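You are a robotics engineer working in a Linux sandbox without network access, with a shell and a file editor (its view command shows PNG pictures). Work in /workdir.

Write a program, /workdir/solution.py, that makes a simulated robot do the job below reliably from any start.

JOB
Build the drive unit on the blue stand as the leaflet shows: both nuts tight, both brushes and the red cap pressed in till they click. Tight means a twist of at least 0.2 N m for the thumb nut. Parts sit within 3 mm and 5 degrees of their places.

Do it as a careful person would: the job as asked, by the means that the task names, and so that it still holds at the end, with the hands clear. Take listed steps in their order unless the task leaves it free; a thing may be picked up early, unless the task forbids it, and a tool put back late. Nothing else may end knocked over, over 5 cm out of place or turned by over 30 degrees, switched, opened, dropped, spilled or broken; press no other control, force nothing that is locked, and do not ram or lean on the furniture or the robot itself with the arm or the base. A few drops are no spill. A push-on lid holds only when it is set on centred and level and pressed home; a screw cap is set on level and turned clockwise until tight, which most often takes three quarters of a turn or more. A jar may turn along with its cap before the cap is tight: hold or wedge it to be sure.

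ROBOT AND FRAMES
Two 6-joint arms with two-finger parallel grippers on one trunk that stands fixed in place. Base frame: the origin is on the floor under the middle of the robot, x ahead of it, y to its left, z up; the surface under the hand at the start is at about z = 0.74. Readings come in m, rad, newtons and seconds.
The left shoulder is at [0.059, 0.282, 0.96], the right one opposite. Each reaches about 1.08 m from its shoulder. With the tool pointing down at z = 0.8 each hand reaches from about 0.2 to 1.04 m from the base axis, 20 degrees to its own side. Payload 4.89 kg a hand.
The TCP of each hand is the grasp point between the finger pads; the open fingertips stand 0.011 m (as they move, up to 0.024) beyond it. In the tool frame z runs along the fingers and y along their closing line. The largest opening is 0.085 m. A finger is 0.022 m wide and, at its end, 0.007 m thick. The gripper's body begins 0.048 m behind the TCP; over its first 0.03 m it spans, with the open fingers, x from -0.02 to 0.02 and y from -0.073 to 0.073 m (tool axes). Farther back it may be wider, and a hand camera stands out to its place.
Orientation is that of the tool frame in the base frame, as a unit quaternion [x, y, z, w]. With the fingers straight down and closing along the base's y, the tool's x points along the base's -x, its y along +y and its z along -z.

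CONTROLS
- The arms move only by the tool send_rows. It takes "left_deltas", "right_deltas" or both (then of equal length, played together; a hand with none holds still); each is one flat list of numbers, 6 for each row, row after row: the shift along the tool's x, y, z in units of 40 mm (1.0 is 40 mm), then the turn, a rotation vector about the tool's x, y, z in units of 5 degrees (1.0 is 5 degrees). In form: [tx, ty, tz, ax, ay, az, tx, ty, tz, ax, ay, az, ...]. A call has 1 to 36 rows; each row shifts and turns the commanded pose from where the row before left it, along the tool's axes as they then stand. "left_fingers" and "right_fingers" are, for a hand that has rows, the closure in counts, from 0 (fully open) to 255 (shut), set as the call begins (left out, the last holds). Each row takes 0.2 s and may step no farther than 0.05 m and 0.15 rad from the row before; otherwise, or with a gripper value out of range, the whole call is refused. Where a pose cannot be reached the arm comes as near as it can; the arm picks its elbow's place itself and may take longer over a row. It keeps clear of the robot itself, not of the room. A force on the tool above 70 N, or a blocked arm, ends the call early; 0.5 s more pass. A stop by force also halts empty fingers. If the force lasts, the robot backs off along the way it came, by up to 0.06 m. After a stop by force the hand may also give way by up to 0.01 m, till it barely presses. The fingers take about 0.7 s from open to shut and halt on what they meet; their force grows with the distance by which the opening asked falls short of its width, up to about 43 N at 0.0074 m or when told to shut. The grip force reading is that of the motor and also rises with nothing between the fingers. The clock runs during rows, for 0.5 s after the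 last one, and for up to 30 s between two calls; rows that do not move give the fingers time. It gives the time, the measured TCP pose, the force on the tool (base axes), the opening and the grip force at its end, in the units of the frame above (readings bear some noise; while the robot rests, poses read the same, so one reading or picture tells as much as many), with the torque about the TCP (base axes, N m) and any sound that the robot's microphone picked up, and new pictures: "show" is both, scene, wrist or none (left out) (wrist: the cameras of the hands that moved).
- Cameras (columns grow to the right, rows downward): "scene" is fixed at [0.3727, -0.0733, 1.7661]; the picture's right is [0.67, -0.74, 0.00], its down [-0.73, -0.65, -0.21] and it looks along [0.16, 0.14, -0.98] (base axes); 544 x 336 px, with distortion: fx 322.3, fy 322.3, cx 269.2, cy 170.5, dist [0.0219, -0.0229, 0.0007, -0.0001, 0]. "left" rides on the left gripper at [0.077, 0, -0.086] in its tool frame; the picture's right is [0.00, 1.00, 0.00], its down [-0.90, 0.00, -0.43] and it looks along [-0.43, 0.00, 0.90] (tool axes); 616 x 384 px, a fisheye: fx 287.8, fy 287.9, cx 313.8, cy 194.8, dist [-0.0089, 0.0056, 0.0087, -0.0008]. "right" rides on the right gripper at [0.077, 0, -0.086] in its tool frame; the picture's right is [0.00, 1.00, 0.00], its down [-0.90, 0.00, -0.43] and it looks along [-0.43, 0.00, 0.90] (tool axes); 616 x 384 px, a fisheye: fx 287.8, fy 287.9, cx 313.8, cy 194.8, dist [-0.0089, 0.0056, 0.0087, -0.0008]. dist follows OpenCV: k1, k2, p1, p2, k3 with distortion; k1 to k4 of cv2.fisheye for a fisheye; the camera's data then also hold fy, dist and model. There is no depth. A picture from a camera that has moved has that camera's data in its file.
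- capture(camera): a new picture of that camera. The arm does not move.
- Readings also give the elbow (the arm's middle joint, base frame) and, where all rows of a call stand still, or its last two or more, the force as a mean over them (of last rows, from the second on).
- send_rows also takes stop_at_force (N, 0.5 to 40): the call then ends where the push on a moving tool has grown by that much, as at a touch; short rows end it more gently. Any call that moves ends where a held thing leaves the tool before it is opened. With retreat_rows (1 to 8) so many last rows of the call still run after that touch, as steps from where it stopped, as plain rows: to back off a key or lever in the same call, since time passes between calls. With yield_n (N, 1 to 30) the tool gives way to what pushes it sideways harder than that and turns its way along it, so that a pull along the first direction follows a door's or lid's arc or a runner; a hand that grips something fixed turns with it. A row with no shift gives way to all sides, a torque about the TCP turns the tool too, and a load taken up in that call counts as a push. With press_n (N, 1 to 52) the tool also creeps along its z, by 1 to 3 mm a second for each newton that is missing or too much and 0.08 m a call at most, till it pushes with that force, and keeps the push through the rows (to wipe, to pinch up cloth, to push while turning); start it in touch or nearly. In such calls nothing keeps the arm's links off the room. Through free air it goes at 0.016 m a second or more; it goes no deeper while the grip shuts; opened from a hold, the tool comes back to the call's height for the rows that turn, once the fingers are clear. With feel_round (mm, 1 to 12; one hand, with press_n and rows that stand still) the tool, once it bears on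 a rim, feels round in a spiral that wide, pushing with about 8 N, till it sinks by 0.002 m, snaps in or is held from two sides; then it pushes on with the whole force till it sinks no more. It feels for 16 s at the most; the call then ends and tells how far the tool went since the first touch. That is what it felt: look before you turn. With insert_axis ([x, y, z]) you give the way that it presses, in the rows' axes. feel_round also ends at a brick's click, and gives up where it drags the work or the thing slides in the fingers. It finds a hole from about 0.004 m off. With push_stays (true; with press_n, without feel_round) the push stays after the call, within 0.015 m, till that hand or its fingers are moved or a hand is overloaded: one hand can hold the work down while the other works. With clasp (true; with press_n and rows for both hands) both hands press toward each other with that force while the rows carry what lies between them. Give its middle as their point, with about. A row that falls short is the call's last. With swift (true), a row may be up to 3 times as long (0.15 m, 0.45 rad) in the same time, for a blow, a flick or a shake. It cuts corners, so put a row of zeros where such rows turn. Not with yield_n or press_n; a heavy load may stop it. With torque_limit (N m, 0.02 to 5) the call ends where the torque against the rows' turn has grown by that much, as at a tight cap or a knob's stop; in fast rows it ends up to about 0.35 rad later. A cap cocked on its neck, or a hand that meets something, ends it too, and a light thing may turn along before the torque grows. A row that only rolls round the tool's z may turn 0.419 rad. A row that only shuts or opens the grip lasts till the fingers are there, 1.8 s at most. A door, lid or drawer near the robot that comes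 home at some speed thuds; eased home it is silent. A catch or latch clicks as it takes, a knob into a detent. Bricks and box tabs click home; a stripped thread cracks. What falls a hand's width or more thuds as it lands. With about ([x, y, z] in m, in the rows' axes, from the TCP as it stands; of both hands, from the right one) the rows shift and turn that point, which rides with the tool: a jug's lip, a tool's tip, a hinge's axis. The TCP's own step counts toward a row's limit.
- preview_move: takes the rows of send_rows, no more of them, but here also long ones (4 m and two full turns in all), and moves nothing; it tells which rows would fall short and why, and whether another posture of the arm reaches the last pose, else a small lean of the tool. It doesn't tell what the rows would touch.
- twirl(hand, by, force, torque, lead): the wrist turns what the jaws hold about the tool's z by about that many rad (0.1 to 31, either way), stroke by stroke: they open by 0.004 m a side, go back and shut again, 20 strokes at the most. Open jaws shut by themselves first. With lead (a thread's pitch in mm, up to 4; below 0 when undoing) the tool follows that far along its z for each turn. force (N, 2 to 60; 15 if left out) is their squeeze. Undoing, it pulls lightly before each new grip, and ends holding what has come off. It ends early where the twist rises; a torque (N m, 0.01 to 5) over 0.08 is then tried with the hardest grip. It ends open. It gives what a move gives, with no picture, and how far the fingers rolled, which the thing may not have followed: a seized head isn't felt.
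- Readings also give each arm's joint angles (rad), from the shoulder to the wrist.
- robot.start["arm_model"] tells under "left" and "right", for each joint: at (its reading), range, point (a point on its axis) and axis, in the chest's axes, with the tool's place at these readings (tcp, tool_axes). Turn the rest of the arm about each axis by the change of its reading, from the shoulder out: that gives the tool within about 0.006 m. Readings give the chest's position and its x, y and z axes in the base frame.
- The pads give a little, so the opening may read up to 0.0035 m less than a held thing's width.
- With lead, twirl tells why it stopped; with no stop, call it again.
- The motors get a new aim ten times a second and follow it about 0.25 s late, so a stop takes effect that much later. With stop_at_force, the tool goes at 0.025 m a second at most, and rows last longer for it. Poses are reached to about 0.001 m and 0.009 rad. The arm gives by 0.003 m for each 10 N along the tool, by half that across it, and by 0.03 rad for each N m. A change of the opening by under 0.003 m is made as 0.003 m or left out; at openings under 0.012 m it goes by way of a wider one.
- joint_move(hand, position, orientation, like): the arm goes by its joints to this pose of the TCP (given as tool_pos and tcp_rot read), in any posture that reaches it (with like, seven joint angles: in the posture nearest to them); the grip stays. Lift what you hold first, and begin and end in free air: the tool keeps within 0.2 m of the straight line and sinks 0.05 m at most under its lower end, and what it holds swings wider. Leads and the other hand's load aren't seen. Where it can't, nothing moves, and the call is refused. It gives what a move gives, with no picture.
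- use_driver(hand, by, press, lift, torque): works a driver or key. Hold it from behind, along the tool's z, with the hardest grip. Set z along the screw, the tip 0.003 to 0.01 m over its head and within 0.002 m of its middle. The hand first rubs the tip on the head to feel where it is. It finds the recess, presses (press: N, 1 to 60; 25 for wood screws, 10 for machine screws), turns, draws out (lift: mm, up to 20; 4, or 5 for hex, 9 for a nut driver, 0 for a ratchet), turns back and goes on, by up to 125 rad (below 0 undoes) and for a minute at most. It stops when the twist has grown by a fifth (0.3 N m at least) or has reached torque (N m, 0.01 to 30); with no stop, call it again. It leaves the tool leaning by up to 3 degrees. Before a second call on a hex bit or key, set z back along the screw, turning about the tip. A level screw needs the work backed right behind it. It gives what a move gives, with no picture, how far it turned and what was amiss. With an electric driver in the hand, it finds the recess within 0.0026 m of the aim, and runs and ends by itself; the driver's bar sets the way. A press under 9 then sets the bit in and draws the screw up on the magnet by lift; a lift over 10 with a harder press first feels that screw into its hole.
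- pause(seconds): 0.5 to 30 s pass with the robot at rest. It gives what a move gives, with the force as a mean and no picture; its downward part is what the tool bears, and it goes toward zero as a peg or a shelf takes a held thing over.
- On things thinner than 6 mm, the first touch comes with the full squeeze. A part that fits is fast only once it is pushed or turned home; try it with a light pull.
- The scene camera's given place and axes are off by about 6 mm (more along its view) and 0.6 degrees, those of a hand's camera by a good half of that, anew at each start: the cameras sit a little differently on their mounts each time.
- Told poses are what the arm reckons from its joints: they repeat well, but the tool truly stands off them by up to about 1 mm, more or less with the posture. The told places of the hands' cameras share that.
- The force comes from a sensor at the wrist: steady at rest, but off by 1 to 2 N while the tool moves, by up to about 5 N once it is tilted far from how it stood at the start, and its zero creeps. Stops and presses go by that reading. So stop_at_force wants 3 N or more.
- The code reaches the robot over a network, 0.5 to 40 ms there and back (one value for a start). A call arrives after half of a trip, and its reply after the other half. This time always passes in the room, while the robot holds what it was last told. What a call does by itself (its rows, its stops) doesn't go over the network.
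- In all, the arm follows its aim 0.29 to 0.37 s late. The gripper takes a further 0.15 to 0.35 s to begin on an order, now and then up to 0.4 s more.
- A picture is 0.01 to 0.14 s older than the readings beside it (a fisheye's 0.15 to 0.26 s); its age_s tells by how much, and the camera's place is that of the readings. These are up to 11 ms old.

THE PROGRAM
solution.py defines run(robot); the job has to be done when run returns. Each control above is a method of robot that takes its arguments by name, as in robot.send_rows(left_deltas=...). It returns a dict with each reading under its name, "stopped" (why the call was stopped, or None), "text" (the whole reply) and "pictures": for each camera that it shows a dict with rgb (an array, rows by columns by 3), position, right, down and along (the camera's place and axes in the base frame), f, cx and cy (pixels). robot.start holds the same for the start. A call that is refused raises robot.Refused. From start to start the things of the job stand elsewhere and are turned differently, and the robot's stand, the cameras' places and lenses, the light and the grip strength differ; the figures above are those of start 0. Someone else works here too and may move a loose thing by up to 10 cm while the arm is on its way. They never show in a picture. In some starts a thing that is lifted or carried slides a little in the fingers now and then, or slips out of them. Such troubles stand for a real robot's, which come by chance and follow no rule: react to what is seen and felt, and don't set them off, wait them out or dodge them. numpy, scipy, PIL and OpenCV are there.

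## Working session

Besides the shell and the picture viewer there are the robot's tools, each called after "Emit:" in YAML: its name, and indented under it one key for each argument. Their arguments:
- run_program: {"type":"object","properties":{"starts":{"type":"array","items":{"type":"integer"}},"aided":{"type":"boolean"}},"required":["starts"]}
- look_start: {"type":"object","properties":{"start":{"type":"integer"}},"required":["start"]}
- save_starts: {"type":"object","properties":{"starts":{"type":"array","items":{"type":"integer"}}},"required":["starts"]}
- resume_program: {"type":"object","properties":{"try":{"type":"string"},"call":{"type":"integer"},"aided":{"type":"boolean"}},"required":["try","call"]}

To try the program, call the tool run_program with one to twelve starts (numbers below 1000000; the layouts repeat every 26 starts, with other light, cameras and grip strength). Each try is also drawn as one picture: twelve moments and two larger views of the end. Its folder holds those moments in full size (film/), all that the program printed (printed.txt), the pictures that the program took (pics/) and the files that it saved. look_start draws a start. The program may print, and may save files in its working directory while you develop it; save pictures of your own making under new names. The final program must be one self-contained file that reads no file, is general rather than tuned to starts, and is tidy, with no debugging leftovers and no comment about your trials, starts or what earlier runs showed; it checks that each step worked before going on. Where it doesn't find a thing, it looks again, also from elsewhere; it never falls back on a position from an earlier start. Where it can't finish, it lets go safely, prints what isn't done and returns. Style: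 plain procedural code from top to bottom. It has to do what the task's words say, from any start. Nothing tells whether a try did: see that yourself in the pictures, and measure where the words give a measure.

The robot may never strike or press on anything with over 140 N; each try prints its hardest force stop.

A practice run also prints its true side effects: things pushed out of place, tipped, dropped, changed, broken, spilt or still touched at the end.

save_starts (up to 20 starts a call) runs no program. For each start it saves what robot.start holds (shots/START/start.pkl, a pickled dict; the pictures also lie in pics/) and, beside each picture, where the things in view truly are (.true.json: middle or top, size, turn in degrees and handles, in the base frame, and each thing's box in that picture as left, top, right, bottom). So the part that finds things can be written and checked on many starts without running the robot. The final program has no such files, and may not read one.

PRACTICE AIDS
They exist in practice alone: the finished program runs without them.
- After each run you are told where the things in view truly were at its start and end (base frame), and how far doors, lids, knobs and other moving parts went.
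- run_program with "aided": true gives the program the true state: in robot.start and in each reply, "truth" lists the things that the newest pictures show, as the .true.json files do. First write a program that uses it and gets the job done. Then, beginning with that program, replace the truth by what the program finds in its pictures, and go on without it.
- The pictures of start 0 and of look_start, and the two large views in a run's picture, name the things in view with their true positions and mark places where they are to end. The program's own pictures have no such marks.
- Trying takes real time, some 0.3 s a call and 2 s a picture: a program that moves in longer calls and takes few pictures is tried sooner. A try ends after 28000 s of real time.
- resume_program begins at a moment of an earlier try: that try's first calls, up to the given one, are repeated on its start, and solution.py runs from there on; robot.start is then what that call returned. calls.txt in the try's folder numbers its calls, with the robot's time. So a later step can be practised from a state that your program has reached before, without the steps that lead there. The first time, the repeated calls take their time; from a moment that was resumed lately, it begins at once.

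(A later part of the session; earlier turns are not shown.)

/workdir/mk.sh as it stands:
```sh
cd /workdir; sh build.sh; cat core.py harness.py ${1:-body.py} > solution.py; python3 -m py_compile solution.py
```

```bash
cd /workdir; cat src/85_fit.py src/87_fasten.py src/90_run.py; cat t12.py; cat ed.py; cat build.sh
```

```text
# ---------------------------------------------------------------- putting parts in place

def way_left(plan):
    return ((plan.hand.pose @ plan.hand.grip)[:3, 3] - plan.target[:3, 3]) @ plan.seat.out


def tool_before(plan, distance):
    """The tool's pose with the part so far before its seat. It starts on its pin and then draws that into line."""
    seat = plan.seat
    aside = seat.pin.off * np.clip((distance - seat.entry + 40) / 25, 0, 1) if seat.pin else 0
    return shift(distance * seat.out + aside) @ plan.target @ inverse(plan.hand.grip)


def advance(cell, plan, entry, end):
    """Pushes the part toward its seat, slowly where it is likely to touch. Tells whether it did."""
    distances = [way_left(plan)]
    while distances[-1] > end:
        slow = entry - 4 < distances[-1] < entry + 6 or distances[-1] < end + 10
        distances.append(max(end, distances[-1] - (2 if slow else 5)))
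    touched = send(cell, plan.hand, [tool_before(plan, distance) for distance in distances[1:] + [end]], stop_at_force=4.5)
    still_held(cell, plan)
    return touched


def still_held(cell, plan):
    if "left the tool" in (cell.reply["stopped"] or "") or plan.hand.opening < plan.grip.width - 4:
        raise Setback(f"the {plan.thing.kind} slipped out of the fingers")


def bring(cell, plan):
    """Carries the part to above its seat, and looks till it's sure how the part sits in the hand."""
    hand, seat = plan.hand, plan.seat
    for _ in range(4):
        if not plan_setting(cell, plan):
            break
        travel(cell, hand, above(cell, hand, tool_before(plan, seat.entry + (28 if seat.pin else 10))))
        still_held(cell, plan)
        if check_grip(cell, plan) < 4 and plan_setting(cell, plan):
            return
    raise Setback(f"the {seat.kind} sits badly in the fingers")


def insert(cell, plan):
    hand, seat = plan.hand, plan.seat
    start, home = seat.entry + 3, 5.5 if seat.kind in PUSH_FITS else max(2.5, plan.drop + 0.8)
    if seat.kind == "brush":
        aim_by_bracket(cell, plan)
    near = tool_before(plan, start + 6)
    if norm(turn_of(near @ inverse(hand.aim))) > 8 or norm(near[:3, 3] - hand.aim[:3, 3]) > 30:
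        travel(cell, hand, above(cell, hand, near))
        if feel_to(cell, hand, near, 5, 4):
            raise Setback(f"the {seat.kind} met something on its way")
        if seat.kind in LARGE:
            check_grip(cell, plan, in_the_open=False)
    for attempt in range(4):
        settle(cell, hand, tool_before(plan, start), back=seat.out)
        note("before", offs(plan))
        touched = advance(cell, plan, start - 3, 1 if seat.kind == "brush" else plan.drop or -5)
        note("advanced", offs(plan), hand=hand)
        if touched and way_left(plan) > home and seat.kind == "brush":
            wiggle(cell, plan, 1.5 + 0.5 * attempt)
            touched = advance(cell, plan, 0, 1)
            note("wiggled", offs(plan), hand=hand)
        elif touched and way_left(plan) > home and attempt % 2:
            send(cell, hand, 3 * [hand.aim], press_n=8, feel_round=3, insert_axis=list(-seat.out @ hand.aim[:3, :3]))
            note("felt", offs(plan), hand=hand)
        if not touched or way_left(plan) <= home:
            return
        on_the_rim = seat.pin and seat.kind not in LARGE and abs(way_left(plan) - seat.entry) < 6
        if on_the_rim:
            hand.grip = shift((seat.entry - 0.3 - way_left(plan)) * seat.out @ hand.pose[:3, :3]) @ hand.grip
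        if seat.kind == "brush":
            back_out(cell, plan)
            check_grip(cell, plan)
            travel(cell, hand, tool_before(plan, start + 4))
            continue
        if check_grip(cell, plan, in_the_open=False, height_known=on_the_rim) > 6:
            break
        start = way_left(plan) + 2.5
    raise Setback(f"the {seat.kind} would not go in")


def let_go(cell, plan, state):
    hand = plan.hand
    set_fingers(cell, hand, plan.grip.width + GAP)
    hand.held, plan.thing.pose, plan.thing.state = None, plan.target, state
    rise(cell, hand, 25)


def set_down(cell, plan):
    bring(cell, plan)
    travel(cell, plan.hand, tool_before(plan, 10))
    advance(cell, plan, 0, -3)
    note("down", offs(plan), hand=plan.hand)
    let_go(cell, plan, "loose")
    cell.set_aside.append(plan.thing)


def is_seated(cell, hand, seat, pose):
    view = look(cell, hand)
    others = [thing for thing in cell.things if thing.state == "fixed" and thing.pose is not pose]
    seen = fit(seat.kind, pose, [view], others, slack=(0.4, 0.4, 4, 1, 1, 4))
    note("after", seen[:3, 3] - pose[:3, 3], edge_match(seat.kind, seen, [view], others), colour_match(seat.kind, seen, [view], others), keep=(seat.kind, view, seen))
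    sight_pins(cell, view)
    return True


def fetch(cell, seat):
    """Gets a part for the seat into a hand, after whatever it takes to make that possible."""
    surveys = 0
    for _ in range(14):
        parts = [thing for thing in cell.things if thing.kind == seat.kind and thing.state == "loose"]
        if parts:
            plan = next_move(cell, min(parts, key=lambda part: (len(lying_on(cell, part)), -part.score)), seat)
            note("PLAN", plan.thing.kind, plan.hand.name, plan.grip.pitch, plan.grip.width, np.array(plan.costs), plan.seat is seat)
            if look_closely(cell, plan):
                pick_up(cell, plan)
                if plan.seat is seat:
                    return plan
                set_down(cell, plan)
        elif not surveys:
            surveys += 1
            survey(cell, True)
    raise Setback(f"no {seat.kind} could be taken up")


def fill(cell, seat):
    plan = fetch(cell, seat)
    bring(cell, plan)
    insert(cell, plan)
    let_go(cell, plan, "fixed")
    if is_seated(cell, plan.hand, seat, plan.target):
        seat.part = plan.thing


def recover(cell):
    """Gets both hands empty and clear again after a setback."""
    plan = cell.plan
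    take_readings(cell, cell.robot.pause(seconds=1))
    if plan and plan.hand.held and abs(plan.hand.opening - plan.grip.width) < 4:
        back_out(cell, plan)
        for tilt in resting_tilts(plan.thing.kind):
            plan.seat = bench_seat(cell, plan.thing, tilt)
            if plan.hand.held and plan_setting(cell, plan):
                set_down(cell, plan)
    elif plan and plan.hand.held:
        place = apply(plan.hand.pose @ plan.hand.grip, SHAPES[plan.thing.kind].middle)
        plan.hand.held = None
        cell.things.remove(plan.thing)
        rise(cell, plan.hand, 20)
        search_round(cell, plan.thing.kind, place)
    for hand in cell.hands:
        rise(cell, hand)


def back_out(cell, plan):
    hand, seat = plan.hand, plan.seat
    if norm(np.cross((hand.pose @ hand.grip)[:3, 3] - plan.target[:3, 3], seat.out)) < 8 and way_left(plan) < seat.entry + 5:
        move(cell, hand, shift((seat.entry + 5 - way_left(plan)) * seat.out) @ hand.aim, step=5)
    rise(cell, hand)


def wiggle(cell, plan, radius):
    """Leans the part lightly on the rim that it has met, and circles so that it can slip in."""
    depth = way_left(plan)
    poses = [shift(plan.target[:3, :3] @ heading(50 * k) * radius * np.sin(np.pi * k / 24)) @ tool_before(plan, depth - 1 - k / 12)
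             for k in range(1, 25)]
    send(cell, plan.hand, poses)


def aim_by_bracket(cell, plan):
    """The unit has some play on the stand, so a brush is aimed at where its holder is seen."""
    bracket = next(thing for thing in cell.things if thing.kind == "bracket")
    others = [thing for thing in cell.things if thing.state != "loose" and thing is not bracket]
    seen = fit("bracket", bracket.pose, [plan.hand.view], others, slack=(1, 1, 0.01, 0.01, 0.01, 2))
    plan.target = seen @ inverse(bracket.pose) @ plan.target


# ---------------------------------------------------------------- screwing and pressing

def roll(cell, hand, goal, opening, **options):
    """Sets the fingers, then turns the tool about its own axis."""
    poses = [between(hand.aim, goal, share) for share in np.linspace(0, 1, 6)]
    stopped = send(cell, hand, poses, opening, **options)
    if opening:
        correct_aim(hand)
    return stopped


def holds_twist(cell, hand, start, torque):
    move(cell, hand, hand.aim, start, opening=35)
    take_readings(cell, cell.robot.twirl(hand=hand.name, by=1.5, force=60, torque=torque))
    hand.aim = hand.pose
    note("twirl", torque, hand=hand)
    return "torque asked for" in (cell.reply["stopped"] or "")


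def screw_down(cell, seat):
    """Turns a nut clockwise till it is tight, in strokes that keep the knuckles off the shaft."""
    hand = min(cell.hands, key=lambda hand: norm(hand.aim[:3, 3] - cell.stand.pose[:3, 3]))
    place = seat.poses[0][:3, 3] + (tip_reach(25) + 3) * Z
    toward = cell.stand.pose[:3, 3] - place
    yaw, sunk = np.degrees(np.arctan(toward[1] / toward[0])), seat.poses[0][2, 3] - seat.part.pose[2, 3]
    travel(cell, hand, above(cell, hand, tool_pose(place, yaw)), 35)
    if feel_to(cell, hand, tool_pose(place - sunk * Z, yaw), 5, 5):
        raise Setback("the fingers met something on their way to the nut")
    for stroke in range(36):
        start = tool_pose(place - sunk * Z, yaw + 49)
        sunk = min(THREAD, sunk + PITCH * 98 / 360)
        seat.part.pose = shift(-sunk * Z) @ seat.poses[0]
        if roll(cell, hand, start, 35):
            raise Setback("the hand met something beside the nut")
        stiff = roll(cell, hand, tool_pose(place - sunk * Z, yaw - 49), 0, torque_limit=0.18)
        if stiff or stroke % 11 == 0: note("stroke", stroke, hand.pose[:3, 3] - place + sunk * Z, hand=hand)
        if abs(hand.opening - 25) > 2:
            raise Setback("the nut is not on its rod")
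        if stiff and (holds_twist(cell, hand, start, 0.36) or holds_twist(cell, hand, start, 0.25)):
            rise(cell, hand, 25)
            return
        if stiff:
            move(cell, hand, start)
    raise Setback("the nut does not get tight")


def clicks(cell):
    return cell.reply["text"].lower().count("click")


def push_from_both_sides(cell, goals):
    rows = {hand.name + "_deltas": rows_between([hand.aim, goal, goal]) for hand, goal in zip(cell.hands, goals)}
    take_readings(cell, cell.robot.send_rows(**rows))
    for hand, goal in zip(cell.hands, goals):
        hand.aim = hand.pose if cell.reply["stopped"] else goal


def press_brushes(cell, seats):
    """Presses both brushes home at once with shut fingers, so that each hand holds the unit against the other."""
    seats = sorted(seats, key=lambda seat: -seat.out[1])
    homes = [frame(apply(seat.poses[0], SHAPES["brush"].high * Z), -Z - seat.out, np.cross(Z, seat.out))
             @ shift((-11, 0, -tip_reach(0))) for seat in seats]
    for hand in sorted(cell.hands, key=lambda hand: abs(hand.aim[1, 3] - cell.stand.pose[1, 3])):
        number = cell.hands.index(hand)
        cross_over(cell, hand, shift(25 * seats[number].out) @ homes[number], 0, BENCH + 180)
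        settle(cell, hand, shift(8 * seats[number].out) @ homes[number], back=seats[number].out)
    rest, pushes, heard = [hand.force for hand in cell.hands], [0, 0], 0
    for distance in np.arange(6.8, -12, -1.2):
        push_from_both_sides(cell, [shift(distance * seat.out - 0.07 * push * Z) @ home
                                    for seat, home, push in zip(seats, homes, pushes)])
        pushes = [(hand.force - force) @ seat.out for hand, force, seat in zip(cell.hands, rest, seats)]
        proud = sum((hand.pose - home)[:3, 3] @ seat.out for hand, home, seat in zip(cell.hands, homes, seats))
        heard += clicks(cell)
        note("press", distance, np.array(pushes), proud, np.array([(h.pose - o)[2, 3] for h, o in zip(cell.hands, homes)]), hand=cell.hands[0])
        if heard > 1 or max(pushes) > 32 or abs(pushes[0] - pushes[1]) > 14 or cell.reply["stopped"]:
            break
    for distance in (2, 25):
        push_from_both_sides(cell, [shift(distance * seat.out) @ home for seat, home in zip(seats, homes)])
    if heard < 2 and not (min(pushes) > 24 and proud < 1.5):
        raise Setback("the brushes did not click home")


def press_cap(cell, seat):
    hand = min(cell.hands, key=lambda hand: norm(hand.aim[:3, 3] - cell.stand.pose[:3, 3]))
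    home = tool_pose(apply(seat.poses[0], (SHAPES["cap"].high[2] + tip_reach(0)) * Z))
    travel(cell, hand, shift(20 * Z) @ home)
    set_fingers(cell, hand, 0)
    rest, heard = hand.force[2], 0
    feel_to(cell, hand, shift(-3 * Z) @ home, 2, 5)
    for distance in np.arange(hand.aim[2, 3] - home[2, 3], -16, -1.3):
        heard += clicks(cell)
        if heard or hand.force[2] - rest > 32:
            break
        send(cell, hand, 2 * [shift(distance * Z) @ home])
        note("press", distance, hand.pose[:3, 3] - home[:3, 3], hand=hand)
    firm, proud = hand.force[2] - rest > 28, hand.pose[2, 3] - home[2, 3]
    rise(cell, hand, 35)
    if not heard and not (firm and abs(proud) < 1.2):
        raise Setback("the cap did not click home")


# ---------------------------------------------------------------- the job

def attempt(cell, action, *arguments):
    """Tells whether an action went through without a setback."""
    try:
        if cell.upset:
            recover(cell)
        cell.upset = False
        action(cell, *arguments)
    except Setback as setback:
        print("Setback:", setback)
        cell.upset = True
    return not cell.upset


def insist(cell, task, action, *arguments):
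    if not any(attempt(cell, action, *arguments) for _ in range(3)):
        raise Setback(f"could not {task}")


def clear_the_stand(cell):
    for thing in list(cell.things):
        for _ in range(4):
            if thing in cell.things and hemmed_in(cell, thing):
                plan = next_move(cell, thing, bench_seat(cell, thing, resting_tilts(thing.kind)[0]))
                note("CLEAR", plan.thing.kind)
                if look_closely(cell, plan):
                    pick_up(cell, plan)
                    set_down(cell, plan)


def do_step(cell, step):
    while not all(seat.part for seat in step):
        seat = min((seat for seat in step if not seat.part), key=lambda seat: seat.tries // 2)
        seat.tries += 1
        if seat.tries > 6:
            raise Setback(f"could not fit the {seat.kind}")
        attempt(cell, fill, seat)
        if seat.part and seat.kind == "nut":
            insist(cell, "tighten a nut", screw_down, seat)
        checkpoint(cell, seat)
    if step[0].kind == "brush":
        insist(cell, "press the brushes in", press_brushes, step)
    if step[0].kind == "cap":
        insist(cell, "press the cap on", press_cap, step[0])


def withdraw(cell):
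    for hand in sorted(cell.hands, key=lambda hand: -hand.aim[2, 3]):
        park(cell, hand)


def run(robot):
    build_shapes()
    cell = make_cell(robot)
    try:
        find_stand(cell)
        survey(cell)
        cell.steps = leaflet_steps(cell)
        attempt(cell, clear_the_stand)
        for step in cell.steps:
            do_step(cell, step)
        print("The drive unit is built.")
    except Setback as setback:
        print(f"Not finished: {setback}. Not fitted:", [seat.kind for step in cell.steps for seat in step if not seat.part])
    attempt(cell, withdraw)


from dims import *
import sys
build_shapes()
for i in map(int,sys.argv[1:]):
    V,T=survey(i);cell=load_state(None,'s20_78.pkl');cell.stand=Record(kind='stand',pose=T[0][1],state='fixed');cell.things=[cell.stand];core.survey_views=lambda c:V;core.LOG.clear();t=time.time()
    core.survey(cell);out=[];F=cell.things
    for k,p,m in T[1:]:
        c=apply(p,SHAPES[k].middle);f=min([f for f in F if f.kind==k],key=lambda f:norm(middle_of(f)-c),default=None)
        if f is None: out.append(f'MISS {k}');continue
        d=norm(middle_of(f)-c);a=angle_between(p[:3,2],f.pose[:3,2])
        if k not in('nut','armature','fan','bracket'): a=min(a,180-a)
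        if d>3.5 or a>12: out.append(f'{k}@{c[:2].round()} d{d:.0f} a{a:.0f} s{f.score:.2f} true{likeness(k,p,best_views(V,c,4)):.2f}')
    print(i,f'{time.time()-t:.0f}s',out,missing_parts(cell),[f'{f.kind} {f.score:.2f}' for f in F[1:] if f.score<0.6],flush=True)
    cell.robot=None;cell.n=0;_P=globals().get('_P') or __import__('dims')._P;_P(open(f'cells/{i}.pkl','wb')).dump(cell)
import re
def sub(f,a,b,n=1):
    f=f if '/' in f or f.endswith('.py') else __import__('glob').glob(f'/workdir/src/{f}_*')[0]
    s=open(f).read();assert a in s,(f,a);open(f,'w').write(s.replace(a,b) if n==0 else s.replace(a,b,n))
def put(f,code):
    "replace (or append) the top-level functions in code"
    f=f if '/' in f or f.endswith('.py') else __import__('glob').glob(f'/workdir/src/{f}_*')[0]
    s=open(f).read()
    for block in re.split(r'\n\n\n(?=def |@)',code.strip()):
        name=re.search(r'def (\w+)\(',block).group(1)
        m=re.search(r'^(@[^\n]*\n)?def '+name+r'\(.*?(?=\n\n\n|\n*\Z)',s,re.S|re.M)
        s=s[:m.start()]+block+s[m.end():] if m else s.rstrip('\n')+'\n\n\n'+block+'\n\n\n'
    open(f,'w').write(s)
def cut(f,name):
    f=__import__('glob').glob(f'/workdir/src/{f}_*')[0];s=open(f).read()
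    m=re.search(r'^(@[^\n]*\n)?def '+name+r'\(.*?(\n\n\n|\Z)',s,re.S|re.M);open(f,'w').write(s[:m.start()]+s[m.end():])
cat /workdir/src/[0-9]*.py > /workdir/core.py
```

```bash
cd /workdir; sed -i 's/missing_parts(cell)/missing(cell,KIT)/' t12.py; cat full.py; sh mk.sh full.py; nproc; free -m
```

```text
_mc=make_cell
def make_cell(robot):
    cell=_mc(Spy(robot));CELLS.append(cell);return cell
2
               total        used        free      shared  buff/cache   available
Mem:            3984         330        3490          13         387        3654
Swap:              0           0           0
```

Emit:
run_program:
  starts: [0,4,7,14]
  aided: true

```text
start 0: the program ran to its end; ended at 1390 s after 704 calls; force stops 0; side effects: none; picture: runs/026_start0/film.png
truly, at the start (base frame, m): end shield middle [0.674, 0.248, 0.803], turned 65.0 degrees; field stack middle [0.723, 0.439, 0.763], turned 60.0 degrees; motor armature middle [0.55, 0.184, 0.76], turned -68.0 degrees; brush bracket middle [0.693, -0.021, 0.762], turned 92.0 degrees; ball bearing middle [0.536, -0.027, 0.759], turned -85.0 degrees; short sleeve middle [0.539, 0.509, 0.753], turned -179.0 degrees; long sleeve middle [0.495, 0.41, 0.766], turned -9.0 degrees; thick washer middle [0.422, 0.391, 0.758], turned -80.0 degrees; ball bearing middle [0.541, -0.08, 0.759], turned -85.0 degrees; short sleeve middle [0.744, 0.297, 0.753], turned 141.0 degrees; long sleeve middle [0.624, 0.322, 0.757], turned 12.0 degrees; thick washer middle [0.432, 0.338, 0.758], turned -79.0 degrees; shaft collar middle [0.377, -0.01, 0.747], turned -4.0 degrees; cooling fan middle [0.383, -0.163, 0.746], turned -138.0 degrees; belt pulley middle [0.443, 0.091, 0.749], turned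 32.0 degrees; thumb nut middle [0.658, 0.08, 0.747], turned -18.0 degrees
truly, at the end (base frame, m): end shield middle [0.565, 0.1, 0.843], turned 90.0 degrees; field stack middle [0.565, 0.1, 0.83], turned 90.0 degrees; motor armature middle [0.565, 0.1, 0.85], turned -11.0 degrees; brush bracket middle [0.565, 0.1, 0.878], turned 90.0 degrees; ball bearing middle [0.565, 0.1, 0.792], turned -50.0 degrees; short sleeve middle [0.526, 0.1, 0.801], turned -69.0 degrees; long sleeve middle [0.604, 0.1, 0.862], turned -8.0 degrees; thick washer middle [0.527, 0.1, 0.889], turned -77.0 degrees; ball bearing middle [0.565, 0.1, 0.892], turned -22.0 degrees; short sleeve middle [0.605, 0.101, 0.801], turned 141.0 degrees; long sleeve middle [0.526, 0.1, 0.862], turned 19.0 degrees; thick washer middle [0.604, 0.1, 0.889], turned -77.0 degrees; shaft collar middle [0.377, -0.01, 0.747], turned -4.0 degrees; cooling fan middle [0.383, -0.163, 0.746], turned -138.0 degrees; belt pulley middle [0.443, 0.091, 0.749], turned 32.0 degrees; thumb nut middle [0.604, 0.1, 0.898], turned -46.0 degrees
.15 o0.0 
   press -7.60 [27.09 28.41] 3.87 [0.91 0.93] F[-3.8 31.2  3.9] Tz-0.14 o0.0 
   press -8.80 [29.1  32.82] 3.77 [0.91 0.93] F[-1.5 33.2  3.4] Tz-0.10 o0.0 
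Setback: the brushes did not click home
   press 6.80 [ 0.2 -0. ] 14.57 [0.21 0.33] F[-0.1  3.9  0.6] Tz0.00 o0.0 
   press 5.60 [-0.  -0.2] 11.57 [0.61 0.23] F[-0.2  3.7  0.6] Tz0.01 o0.0 
   press 4.40 [ 0.1 -0. ] 8.57 [0.41 0.03] F[0.  3.8 0.1] Tz-0.02 o0.0 
   press 3.20 [ 0.3 -0.2] 6.67 [0.41 0.03] F[-0.2  4.   0.8] Tz0.01 o0.0 
   press 2.00 [0.1 1.5] 5.77 [0.41 0.33] F[0.1 3.8 0.6] Tz-0.03 o0.0 
   press 0.80 [4.  4.2] 5.17 [0.21 0.33] F[0.6 7.7 0.6] Tz-0.05 o0.0 
   press -0.40 [7.8 8.8] 4.67 [0.31 0.43] F[ 0.  11.5  0.9] Tz-0.02 o0.0 
   press -1.60 [12.6  13.71] 4.47 [0.31 0.33] F[-0.6 16.3  2.5] Tz-0.03 o0.0 
   press -2.80 [12.4 15.4] 4.47 [0.31 0.43] F[-0.4 16.1  2.7] Tz-0.07 o0.0 
   press -4.00 [16.5  18.01] 4.27 [0.31 0.33] F[-0.5 20.2  2.6] Tz-0.06 o0.0 
   press -5.20 [20.7  22.61] 4.07 [0.41 0.33] F[-0.7 24.4  2.3] Tz-0.05 o0.0 
   press -6.40 [24.9  27.01] 3.97 [0.41 0.33] F[-1.3 28.6  4.4] Tz-0.05 o0.0 
   press -7.60 [27.29 29.21] 3.97 [0.41 0.43] F[-3.7 31.   4.6] Tz-0.11 o0.0 
   press -8.80 [31.59 33.31] 3.87 [0.51 0.43] F[-3.6 35.3  4.1] Tz-0.14 o0.0 
Setback: the brushes did not click home
   press 6.80 [-0.1 -0.2] 13.87 [0.21 0.43] F[-0.5  3.7  0.8] Tz0.03 o0.0 
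   press 5.60 [0.1 0.1] 11.07 [0.01 0.43] F[-0.2  3.9  0.6] Tz0.01 o0.0 
   press 4.40 [ 0.2 -0.4] 8.67 [0.01 0.63] F[0.  4.  0.9] Tz-0.01 o0.0 
   press 3.20 [-0.5 -0.4] 6.67 [0.11 0.43] F[-0.1  3.3  0.6] Tz-0.01 o0.0 
   press 2.00 [2.1 2. ] 5.17 [-0.09  0.43] F[-1.3  5.9  0.6] Tz-0.04 o0.0 
   press 0.80 [4.2 4.1] 4.97 [0.01 0.53] F[-0.1  8.   0.9] Tz-0.02 o0.0 
   press -0.40 [8.1  8.31] 4.77 [0.11 0.43] F[ 0.2 11.9  0.6] Tz-0.02 o0.0 
   press -1.60 [10.89 10.5 ] 4.57 [0.01 0.53] F[-2.6 14.7  2.9] Tz-0.12 o0.0 
   press -2.80 [14.89 14.9 ] 4.37 [0.01 0.53] F[-3.4 18.7  2.7] Tz-0.09 o0.0 
   press -4.00 [17.2  19.41] 4.27 [0.11 0.63] F[-1.1 21.   2.2] Tz-0.04 o0.0 
   press -5.20 [21.1  23.91] 4.07 [0.11 0.73] F[-0.8 24.9  1.8] Tz-0.04 o0.0 
   press -6.40 [23.69 27.71] 3.97 [0.11 0.93] F[-3.5 27.5  4. ] Tz-0.10 o0.0 
   press -7.60 [27.39 28.11] 3.77 [-0.09  0.83] F[-4.  31.2  4.6] Tz-0.12 o0.0 
   press -8.80 [31.59 32.92] 3.67 [0.01 0.83] F[-3.7 35.4  3.9] Tz-0.13 o0.0 
Setback: the brushes did not click home
Not finished: could not press the brushes in. Not fitted: ['collar', 'fan', 'pulley', 'cap']

start 4: the program ran to its end; ended at 844 s after 487 calls; force stops 0; side effects: none; picture: runs/026_start4/film.png
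truly, at the start (base frame, m): end shield middle [0.747, 0.171, 0.803], turned 116.0 degrees; field stack middle [0.689, 0.277, 0.763], turned -76.0 degrees; motor armature middle [0.721, -0.16, 0.76], turned 84.0 degrees; brush bracket middle [0.678, -0.027, 0.756], turned -13.0 degrees; ball bearing middle [0.582, -0.074, 0.759], turned -90.0 degrees; short sleeve middle [0.713, 0.091, 0.753], turned 0.0 degrees; long sleeve middle [0.517, 0.108, 0.757], turned 156.0 degrees; thick washer middle [0.449, 0.323, 0.758], turned -84.0 degrees; ball bearing middle [0.582, -0.128, 0.759], turned -90.0 degrees; short sleeve middle [0.63, 0.132, 0.746], turned -180.0 degrees; long sleeve middle [0.756, 0.345, 0.757], turned 137.0 degrees; thick washer middle [0.455, 0.269, 0.758], turned -84.0 degrees; shaft collar middle [0.423, -0.238, 0.747], turned 131.0 degrees; cooling fan middle [0.485, 0.043, 0.746], turned -165.0 degrees; belt pulley middle [0.447, -0.048, 0.749], turned 14.0 degrees; thumb nut middle [0.762, 0.06, 0.747], turned 31.0 degrees
truly, at the end (base frame, m): end shield middle [0.615, 0.05, 0.843], turned 90.0 degrees; field stack middle [0.616, 0.05, 0.83], turned -90.0 degrees; motor armature middle [0.586, -0.387, 0.76], turned -41.0 degrees; brush bracket middle [0.678, -0.027, 0.756], turned -13.0 degrees; ball bearing middle [0.582, -0.074, 0.759], turned -90.0 degrees; short sleeve middle [0.576, 0.05, 0.801], turned 0.0 degrees; long sleeve middle [0.577, 0.049, 0.862], turned 156.0 degrees; thick washer middle [0.449, 0.323, 0.758], turned -84.0 degrees; ball bearing middle [0.615, 0.05, 0.792], turned 51.0 degrees; short sleeve middle [0.654, 0.051, 0.801], turned -13.0 degrees; long sleeve middle [0.655, 0.051, 0.862], turned 137.0 degrees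; thick washer middle [0.455, 0.269, 0.758], turned -84.0 degrees; shaft collar middle [0.423, -0.238, 0.747], turned 131.0 degrees; cooling fan middle [0.485, 0.043, 0.746], turned -165.0 degrees; belt pulley middle [0.447, -0.048, 0.749], turned 14.0 degrees; thumb nut middle [0.762, 0.06, 0.747], turned 31.0 degrees
3] [ 0.17  7.66 -0.5 ] -10 0.43 0.31 #31
   pin rod's end [ 0.51 -0.52] 0.69 #32
   inhand [ 3.35 -0.17  2.28] [ 0.14  3.39 -0.31] -4 0.44 0.42 #33
   inhand [ 5.22 -0.09 -1.49] [-0.09  6.77 -0.03] -10 0.49 0.43 #34
   pin rod's end [0.16 0.2 ] 0.63 #35
   inhand [ 3.8  -0.47 -1.28] [ 0.16  4.94 -0.82] -10 0.46 0.41 #36
   inhand [ 3.72 -0.5  -0.97] [ 0.19  4.52 -0.76] -10 0.50 0.46 #37
   pin rod's end [ 0.02 -0.06] 0.63 #38
Setback: the armature sits badly in the fingers
== state 208: armature  870s
   inhand [-8.39  0.04  3.1 ] [ -0.03 -11.65   0.02] -9 0.48 0.38 #39
   inhand [-7.71 -0.21  3.05] [  0.01 -11.73  -0.01] -9 0.50 0.38 #40
Setback: the armature sits badly in the fingers
== state 216: armature  897s
   PLAN long sleeve left 0 12.90 [0.79 0.   1.51] True
Setback: the right arm was stopped: stopped in row 33 (right hand): the held thing left the tool; the commanded pose is now the measured one
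== state 222: long sleeve  917s
   search armature []
   PLAN long sleeve left 0 12.90 [0.79 0.   1.51] True
   closely [ 0.02  0.47 -0.  ] 0.77 0.58 #41
   grasp  F[0.5 0.4 0.4] Tz0.00 o12.7 
   inhand [-0.01  0.02 -0.  ] [0. 0. 0.] -1 0.26 0.26 #42
   pin rod's end [0.13 0.7 ] 0.78 #43
   pin rod's end [0.31 0.4 ] 0.73 #44
   before [ 1.15  0.72 64.1 ]
   advanced [0.35 0.32 0.1 ] F[-0.4  0.6  0.6] Tz0.02 o12.7 ['stopped in row 18  FORCE']
   after [0.1  0.43 0.82] 0.69 0.44 #45
   pin rod's end [0.03 0.81] 0.67 #46
   pin rod's end [0.09 0.54] 0.73 #47
== state 253: long sleeve (array([ 1.34,  0.91, -0.5 ]), 0) 998s
   PLAN long sleeve left 0 12.90 [0.79 0.   1.51] True
   closely [ 0.1  0.3 -0. ] 0.79 0.60 #48
   grasp  F[-0.2  0.3  0.3] Tz-0.01 o12.7 
   inhand [-0.01  0.06 -0.  ] [0. 0. 0.] -1 0.28 0.28 #49
   pin rod's end [0.01 0.45] 0.68 #50
   before [ 0.49  0.7  63.8 ]
   advanced [ 0.69 -0.4   0.3 ] F[-0.5  0.5  1.3] Tz0.01 o12.7 ['stopped in row 18  FORCE']
   after [0.01 0.03 0.74] 0.78 0.05 #51
   pin rod's end [0.11 0.66] 0.79 #52
== state 271: long sleeve (array([ 1.34, -0.86, -0.51]), 0) 1045s
Setback: no armature could be taken up
== state 321: armature  1166s
Setback: no armature could be taken up
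== state 375: armature  1310s
Setback: no armature could be taken up
== state 429: armature  1442s
Setback: no armature could be taken up
== state 483: armature  1573s
Not finished: could not fit the armature. Not fitted: ['armature', 'bracket', 'bearing', 'washer', 'washer', 'nut', 'nut', 'brush', 'brush', 'collar', 'fan', 'pulley', 'cap']

start 7: the program ran to its end; ended at 818 s after 438 calls; force stops 0; side effects: none; picture: runs/026_start7/film.png
truly, at the start (base frame, m): end shield middle [0.794, 0.256, 0.803], turned -148.0 degrees; field stack middle [0.771, 0.388, 0.763], turned 124.0 degrees; motor armature middle [0.566, 0.08, 0.76], turned -116.0 degrees; brush bracket middle [0.597, 0.23, 0.756], turned -11.0 degrees; ball bearing middle [0.631, 0.025, 0.759], turned -91.0 degrees; short sleeve middle [0.707, 0.118, 0.759], turned -96.0 degrees; long sleeve middle [0.742, 0.131, 0.757], turned -101.0 degrees; thick washer middle [0.557, 0.431, 0.758], turned -90.0 degrees; ball bearing middle [0.632, -0.028, 0.759], turned -90.0 degrees; short sleeve middle [0.483, 0.245, 0.753], turned -169.0 degrees; long sleeve middle [0.792, 0.101, 0.757], turned -114.0 degrees; thick washer middle [0.557, 0.377, 0.758], turned -90.0 degrees; shaft collar middle [0.473, -0.085, 0.747], turned -35.0 degrees; cooling fan middle [0.508, 0.157, 0.746], turned -147.0 degrees; belt pulley middle [0.497, -0.025, 0.749], turned -46.0 degrees; thumb nut middle [0.466, 0.211, 0.747], turned -143.0 degrees
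truly, at the end (base frame, m): end shield middle [0.665, 0.15, 0.843], turned -90.0 degrees; field stack middle [0.665, 0.15, 0.83], turned 90.0 degrees; motor armature middle [0.665, 0.15, 0.85], turned -159.0 degrees; brush bracket middle [0.665, 0.15, 0.878], turned -90.0 degrees; ball bearing middle [0.665, 0.15, 0.892], turned -90.0 degrees; short sleeve middle [0.626, 0.15, 0.801], turned -96.0 degrees; long sleeve middle [0.705, 0.15, 0.862], turned -101.0 degrees; thick washer middle [0.659, 0.188, 0.747], turned -105.0 degrees; ball bearing middle [0.665, 0.15, 0.792], turned -129.0 degrees; short sleeve middle [0.704, 0.15, 0.801], turned -169.0 degrees; long sleeve middle [0.626, 0.15, 0.862], turned -114.0 degrees; thick washer middle [0.705, 0.15, 0.889], turned -90.0 degrees; shaft collar middle [0.473, -0.085, 0.747], turned -35.0 degrees; cooling fan middle [0.508, 0.157, 0.746], turned -147.0 degrees; belt pulley middle [0.497, -0.025, 0.749], turned -46.0 degrees; thumb nut middle [0.466, 0.211, 0.747], turned -143.0 degrees
tate 337: bracket (array([-0.07, -0.6 ,  0.2 ]), 0) 1272s
   PLAN bearing left 0 30 [2.11 0.   0.3 ] True
   closely [-0.07  0.5   0.  ] 0.78 0.72 #65
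   grasp  F[0.  0.6 1.5] Tz0.02 o30.1 
   inhand [-0.09  0.26 -0.23] [-0.05 -1.41  0.14] -11 0.58 0.58 #66
   pin rod's end [-1.4  -0.06] 0.61 #67
   before [ 0.42 -0.43 65.93]
   advanced [-0.48  0.07  4.83] F[0.3 1.2 0.2] Tz0.02 o30.1 
   after [0.08 0.19 0.38] 0.82 -0.04 #68
   pin rod's end [-0.12  0.56] 0.63 #69
   pin rod's end [-1.16 -0.08] 0.62 #70
   pin shaft's end [0.91 0.47] 0.82 #71
== state 355: bearing (array([-0.07, -0.6 ,  0.5 ]), 0) 1335s
   PLAN washer left 0 18 [1.   0.5  0.72] True
   closely [-0.23  0.32  1.06] 0.85 0.79 #72
   grasp  F[ 0.9 -0.1  0.8] Tz0.02 o17.9 
Setback: the left arm was stopped: stopped in row 10 (left hand): the held thing left the tool; the commanded pose is now the measured one
== state 367: washer  1365s
   search washer [(array([659., 189., 747.]), np.float64(0.69), 0)]
   PLAN washer left 0 18 [1.   0.5  0.72] True
   closely [-0.25  0.33  0.85] 0.86 0.79 #73
   grasp  F[1.2 0.2 0.8] Tz0.01 o17.9 
   inhand [-0.02  0.21 -0.23] [0.   0.66 0.02] -12 0.78 0.78 #74
   pin rod's end [-0.18  0.5 ] 0.71 #75
   pin rod's end [ 0.96 -0.38] 0.72 #76
   pin shaft's end [0.45 0.59] 0.73 #77
   before [-0.43  0.26 21.58]
   advanced [0.27 0.36 3.08] F[ 0.3  0.2 -0.5] Tz0.02 o17.9 
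   after [ 0.02 -0.05  1.31] 0.53 0.26 #78
   pin rod's end [-0.17 -0.04] 0.69 #79
   pin rod's end [-0.44 -0.1 ] 0.71 #80
   pin shaft's end [0.44 0.13] 0.72 #81
== state 397: washer (array([ 0.93, -0.67,  0.8 ]), 0) 1436s
   PLAN cap left -15 17 [2.04 0.74 0.56] False
   closely [ 0.13 -0.22  0.  ] 0.87 0.84 #82
   grasp  F[ 0.8  0.1 -0.2] Tz-0.01 o16.8 
   inhand [-0.01  0.14  0.  ] [ 0. -0. -0.] -1 0.82 0.82 #83
   down [0.19 0.21 0.3 ] F[0.9 0.3 0.8] Tz-0.01 o16.8 ['stopped in row 6 ( FORCE']
Setback: there is no way to take hold of the washer
== state 414: washer  1497s
Setback: there is no way to take hold of the washer
== state 418: washer  1513s
Setback: there is no way to take hold of the washer
== state 422: washer  1529s
Setback: there is no way to take hold of the washer
== state 426: washer  1545s
Setback: there is no way to take hold of the washer
== state 430: washer  1560s
Setback: there is no way to take hold of the washer
== state 434: washer  1577s
Not finished: could not fit the washer. Not fitted: ['washer', 'nut', 'nut', 'brush', 'brush', 'collar', 'fan', 'pulley', 'cap']

start 14: the program ran to its end; ended at 1267 s after 642 calls; force stops 0; side effects: none; picture: runs/026_start14/film.png
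truly, at the start (base frame, m): end shield middle [0.73, -0.043, 0.803], turned -31.0 degrees; field stack middle [0.614, 0.28, 0.763], turned 20.0 degrees; motor armature middle [0.685, -0.04, 0.76], turned 161.0 degrees; brush bracket middle [0.668, -0.161, 0.767], turned -90.0 degrees; ball bearing middle [0.547, -0.122, 0.759], turned -101.0 degrees; short sleeve middle [0.592, 0.174, 0.753], turned -40.0 degrees; long sleeve middle [0.378, 0.117, 0.757], turned -131.0 degrees; thick washer middle [0.457, 0.281, 0.758], turned -90.0 degrees; ball bearing middle [0.537, -0.175, 0.759], turned -101.0 degrees; short sleeve middle [0.444, 0.353, 0.753], turned -176.0 degrees; long sleeve middle [0.388, -0.12, 0.757], turned 85.0 degrees; thick washer middle [0.457, 0.227, 0.758], turned -90.0 degrees; shaft collar middle [0.391, -0.043, 0.747], turned 13.0 degrees; cooling fan middle [0.395, 0.031, 0.746], turned 21.0 degrees; belt pulley middle [0.371, -0.258, 0.749], turned -179.0 degrees; thumb nut middle [0.388, 0.23, 0.747], turned 14.0 degrees
truly, at the end (base frame, m): end shield middle [0.565, 0.0, 0.843], turned 90.0 degrees; field stack middle [0.565, 0.0, 0.83], turned 89.0 degrees; motor armature middle [0.565, 0.0, 0.85], turned 65.0 degrees; brush bracket middle [0.565, 0.0, 0.878], turned 89.0 degrees; ball bearing middle [0.565, 0.0, 0.892], turned -108.0 degrees; short sleeve middle [0.526, 0.001, 0.801], turned -40.0 degrees; long sleeve middle [0.604, 0.0, 0.862], turned -122.0 degrees; thick washer middle [0.604, 0.0, 0.889], turned -91.0 degrees; ball bearing middle [0.565, 0.0, 0.792], turned -141.0 degrees; short sleeve middle [0.605, 0.0, 0.801], turned -177.0 degrees; long sleeve middle [0.526, 0.001, 0.862], turned 84.0 degrees; thick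 washer middle [0.526, 0.0, 0.889], turned -87.0 degrees; shaft collar middle [0.391, -0.043, 0.747], turned 13.0 degrees; cooling fan middle [0.395, 0.031, 0.746], turned 21.0 degrees; belt pulley middle [0.371, -0.258, 0.749], turned -179.0 degrees; thumb nut middle [0.604, 0.0, 0.898], turned -13.0 degrees
[34.03 34.38] 3.28 [-0.19  0.32] F[-5.6 35.1  5.9] Tz0.07 o0.0 
Setback: the brushes did not click home
   press 6.80 [ 0.  -0.2] 13.88 [-0.09  0.02] F[-1.3  0.8 -0.7] Tz0.20 o0.0 
   press 5.60 [0.4 0.1] 12.19 [-0.29  0.12] F[-1.2  1.2 -0.6] Tz0.19 o0.0 
   press 4.40 [0.2 0.3] 9.58 [-0.09  0.12] F[-1.8  1.  -0.5] Tz0.24 o0.0 
   press 3.20 [0.  0.2] 7.18 [-0.29 -0.08] F[-1.6  0.8 -0.8] Tz0.23 o0.0 
   press 2.00 [0.6 0.6] 5.38 [-0.09  0.22] F[-1.5  1.4 -0.9] Tz0.25 o0.0 
   press 0.80 [3.91 4.4 ] 4.78 [0.01 0.32] F[-3.3  4.7 -0.7] Tz0.21 o0.0 
   press -0.40 [6.51 7.09] 4.38 [0.01 0.22] F[-2.3  7.3 -1. ] Tz0.21 o0.0 
   press -1.60 [10.72 10.79] 4.08 [0.11 0.22] F[-3.9 11.5 -0.8] Tz0.18 o0.0 
   press -2.80 [13.51 13.88] 3.98 [0.01 0.22] F[-3.3 14.3  1.2] Tz0.18 o0.0 
   press -4.00 [17.52 17.89] 3.88 [0.01 0.32] F[-4.9 18.3  1.7] Tz0.15 o0.0 
   press -5.20 [20.02 20.48] 3.68 [0.01 0.32] F[-4.1 20.8  1.5] Tz0.19 o0.0 
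   press -6.40 [24.43 24.58] 3.58 [0.01 0.42] F[-6.1 25.2  3.8] Tz0.14 o0.0 
   press -7.60 [26.92 27.87] 3.48 [0.01 0.32] F[-4.8 27.7  3.5] Tz0.14 o0.0 
   press -8.80 [31.44 32.07] 3.38 [0.11 0.42] F[-6.5 32.2  3.6] Tz0.13 o0.0 
Setback: the brushes did not click home
   press 6.80 [-0.4  0.1] 13.99 [0.01 0.32] F[-1.   1.1 -0.6] Tz0.17 o0.0 
   press 5.60 [-0.6 -0.3] 12.19 [-0.09  0.42] F[-1.4  0.9 -0.4] Tz0.21 o0.0 
   press 4.40 [-0.5  0.2] 9.79 [-0.29  0.42] F[-1.   1.  -0.5] Tz0.16 o0.0 
   press 3.20 [-0.7 -0.1] 7.08 [-0.19  0.22] F[-0.9  0.8 -0.7] Tz0.15 o0.0 
   press 2.00 [ 1.39 -0.1 ] 5.09 [-0.19  0.42] F[ 0.4  2.9 -0.8] Tz0.14 o0.0 
   press 0.80 [4.01 3.5 ] 4.59 [-0.19  0.32] F[-1.7  5.5 -0.5] Tz0.10 o0.0 
   press -0.40 [6.3  6.59] 4.39 [-0.09  0.42] F[-0.8  7.8 -0.8] Tz0.10 o0.0 
   press -1.60 [10.71 10.5 ] 4.08 [-0.19  0.32] F[-2.9 12.2  1. ] Tz0.06 o0.0 
   press -2.80 [13.31 13.58] 3.99 [-0.19  0.32] F[-1.6 14.8  1.3] Tz0.06 o0.0 
   press -4.00 [17.72 17.39] 3.78 [-0.09  0.32] F[-3.7 19.2  1.5] Tz0.05 o0.0 
   press -5.20 [20.01 20.58] 3.69 [-0.09  0.42] F[-2.9 21.5  3.2] Tz0.04 o0.0 
   press -6.40 [24.52 24.48] 3.28 [0.11 0.42] F[-4.5 26.   3.8] Tz0.00 o0.0 
   press -7.60 [26.92 27.37] 3.08 [0.21 0.42] F[-3.6 28.4  3.4] Tz0.05 o0.0 
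   press -8.80 [30.93 31.38] 3.08 [0.21 0.42] F[-5.1 32.4  3.7] Tz0.01 o0.0 
   press -10.00 [35.44 34.07] 2.98 [0.21 0.52] F[-6.8 36.9  6.2] Tz-0.04 o0.0 
Setback: the brushes did not click home
Not finished: could not press the brushes in. Not fitted: ['collar', 'fan', 'pulley', 'cap']
```

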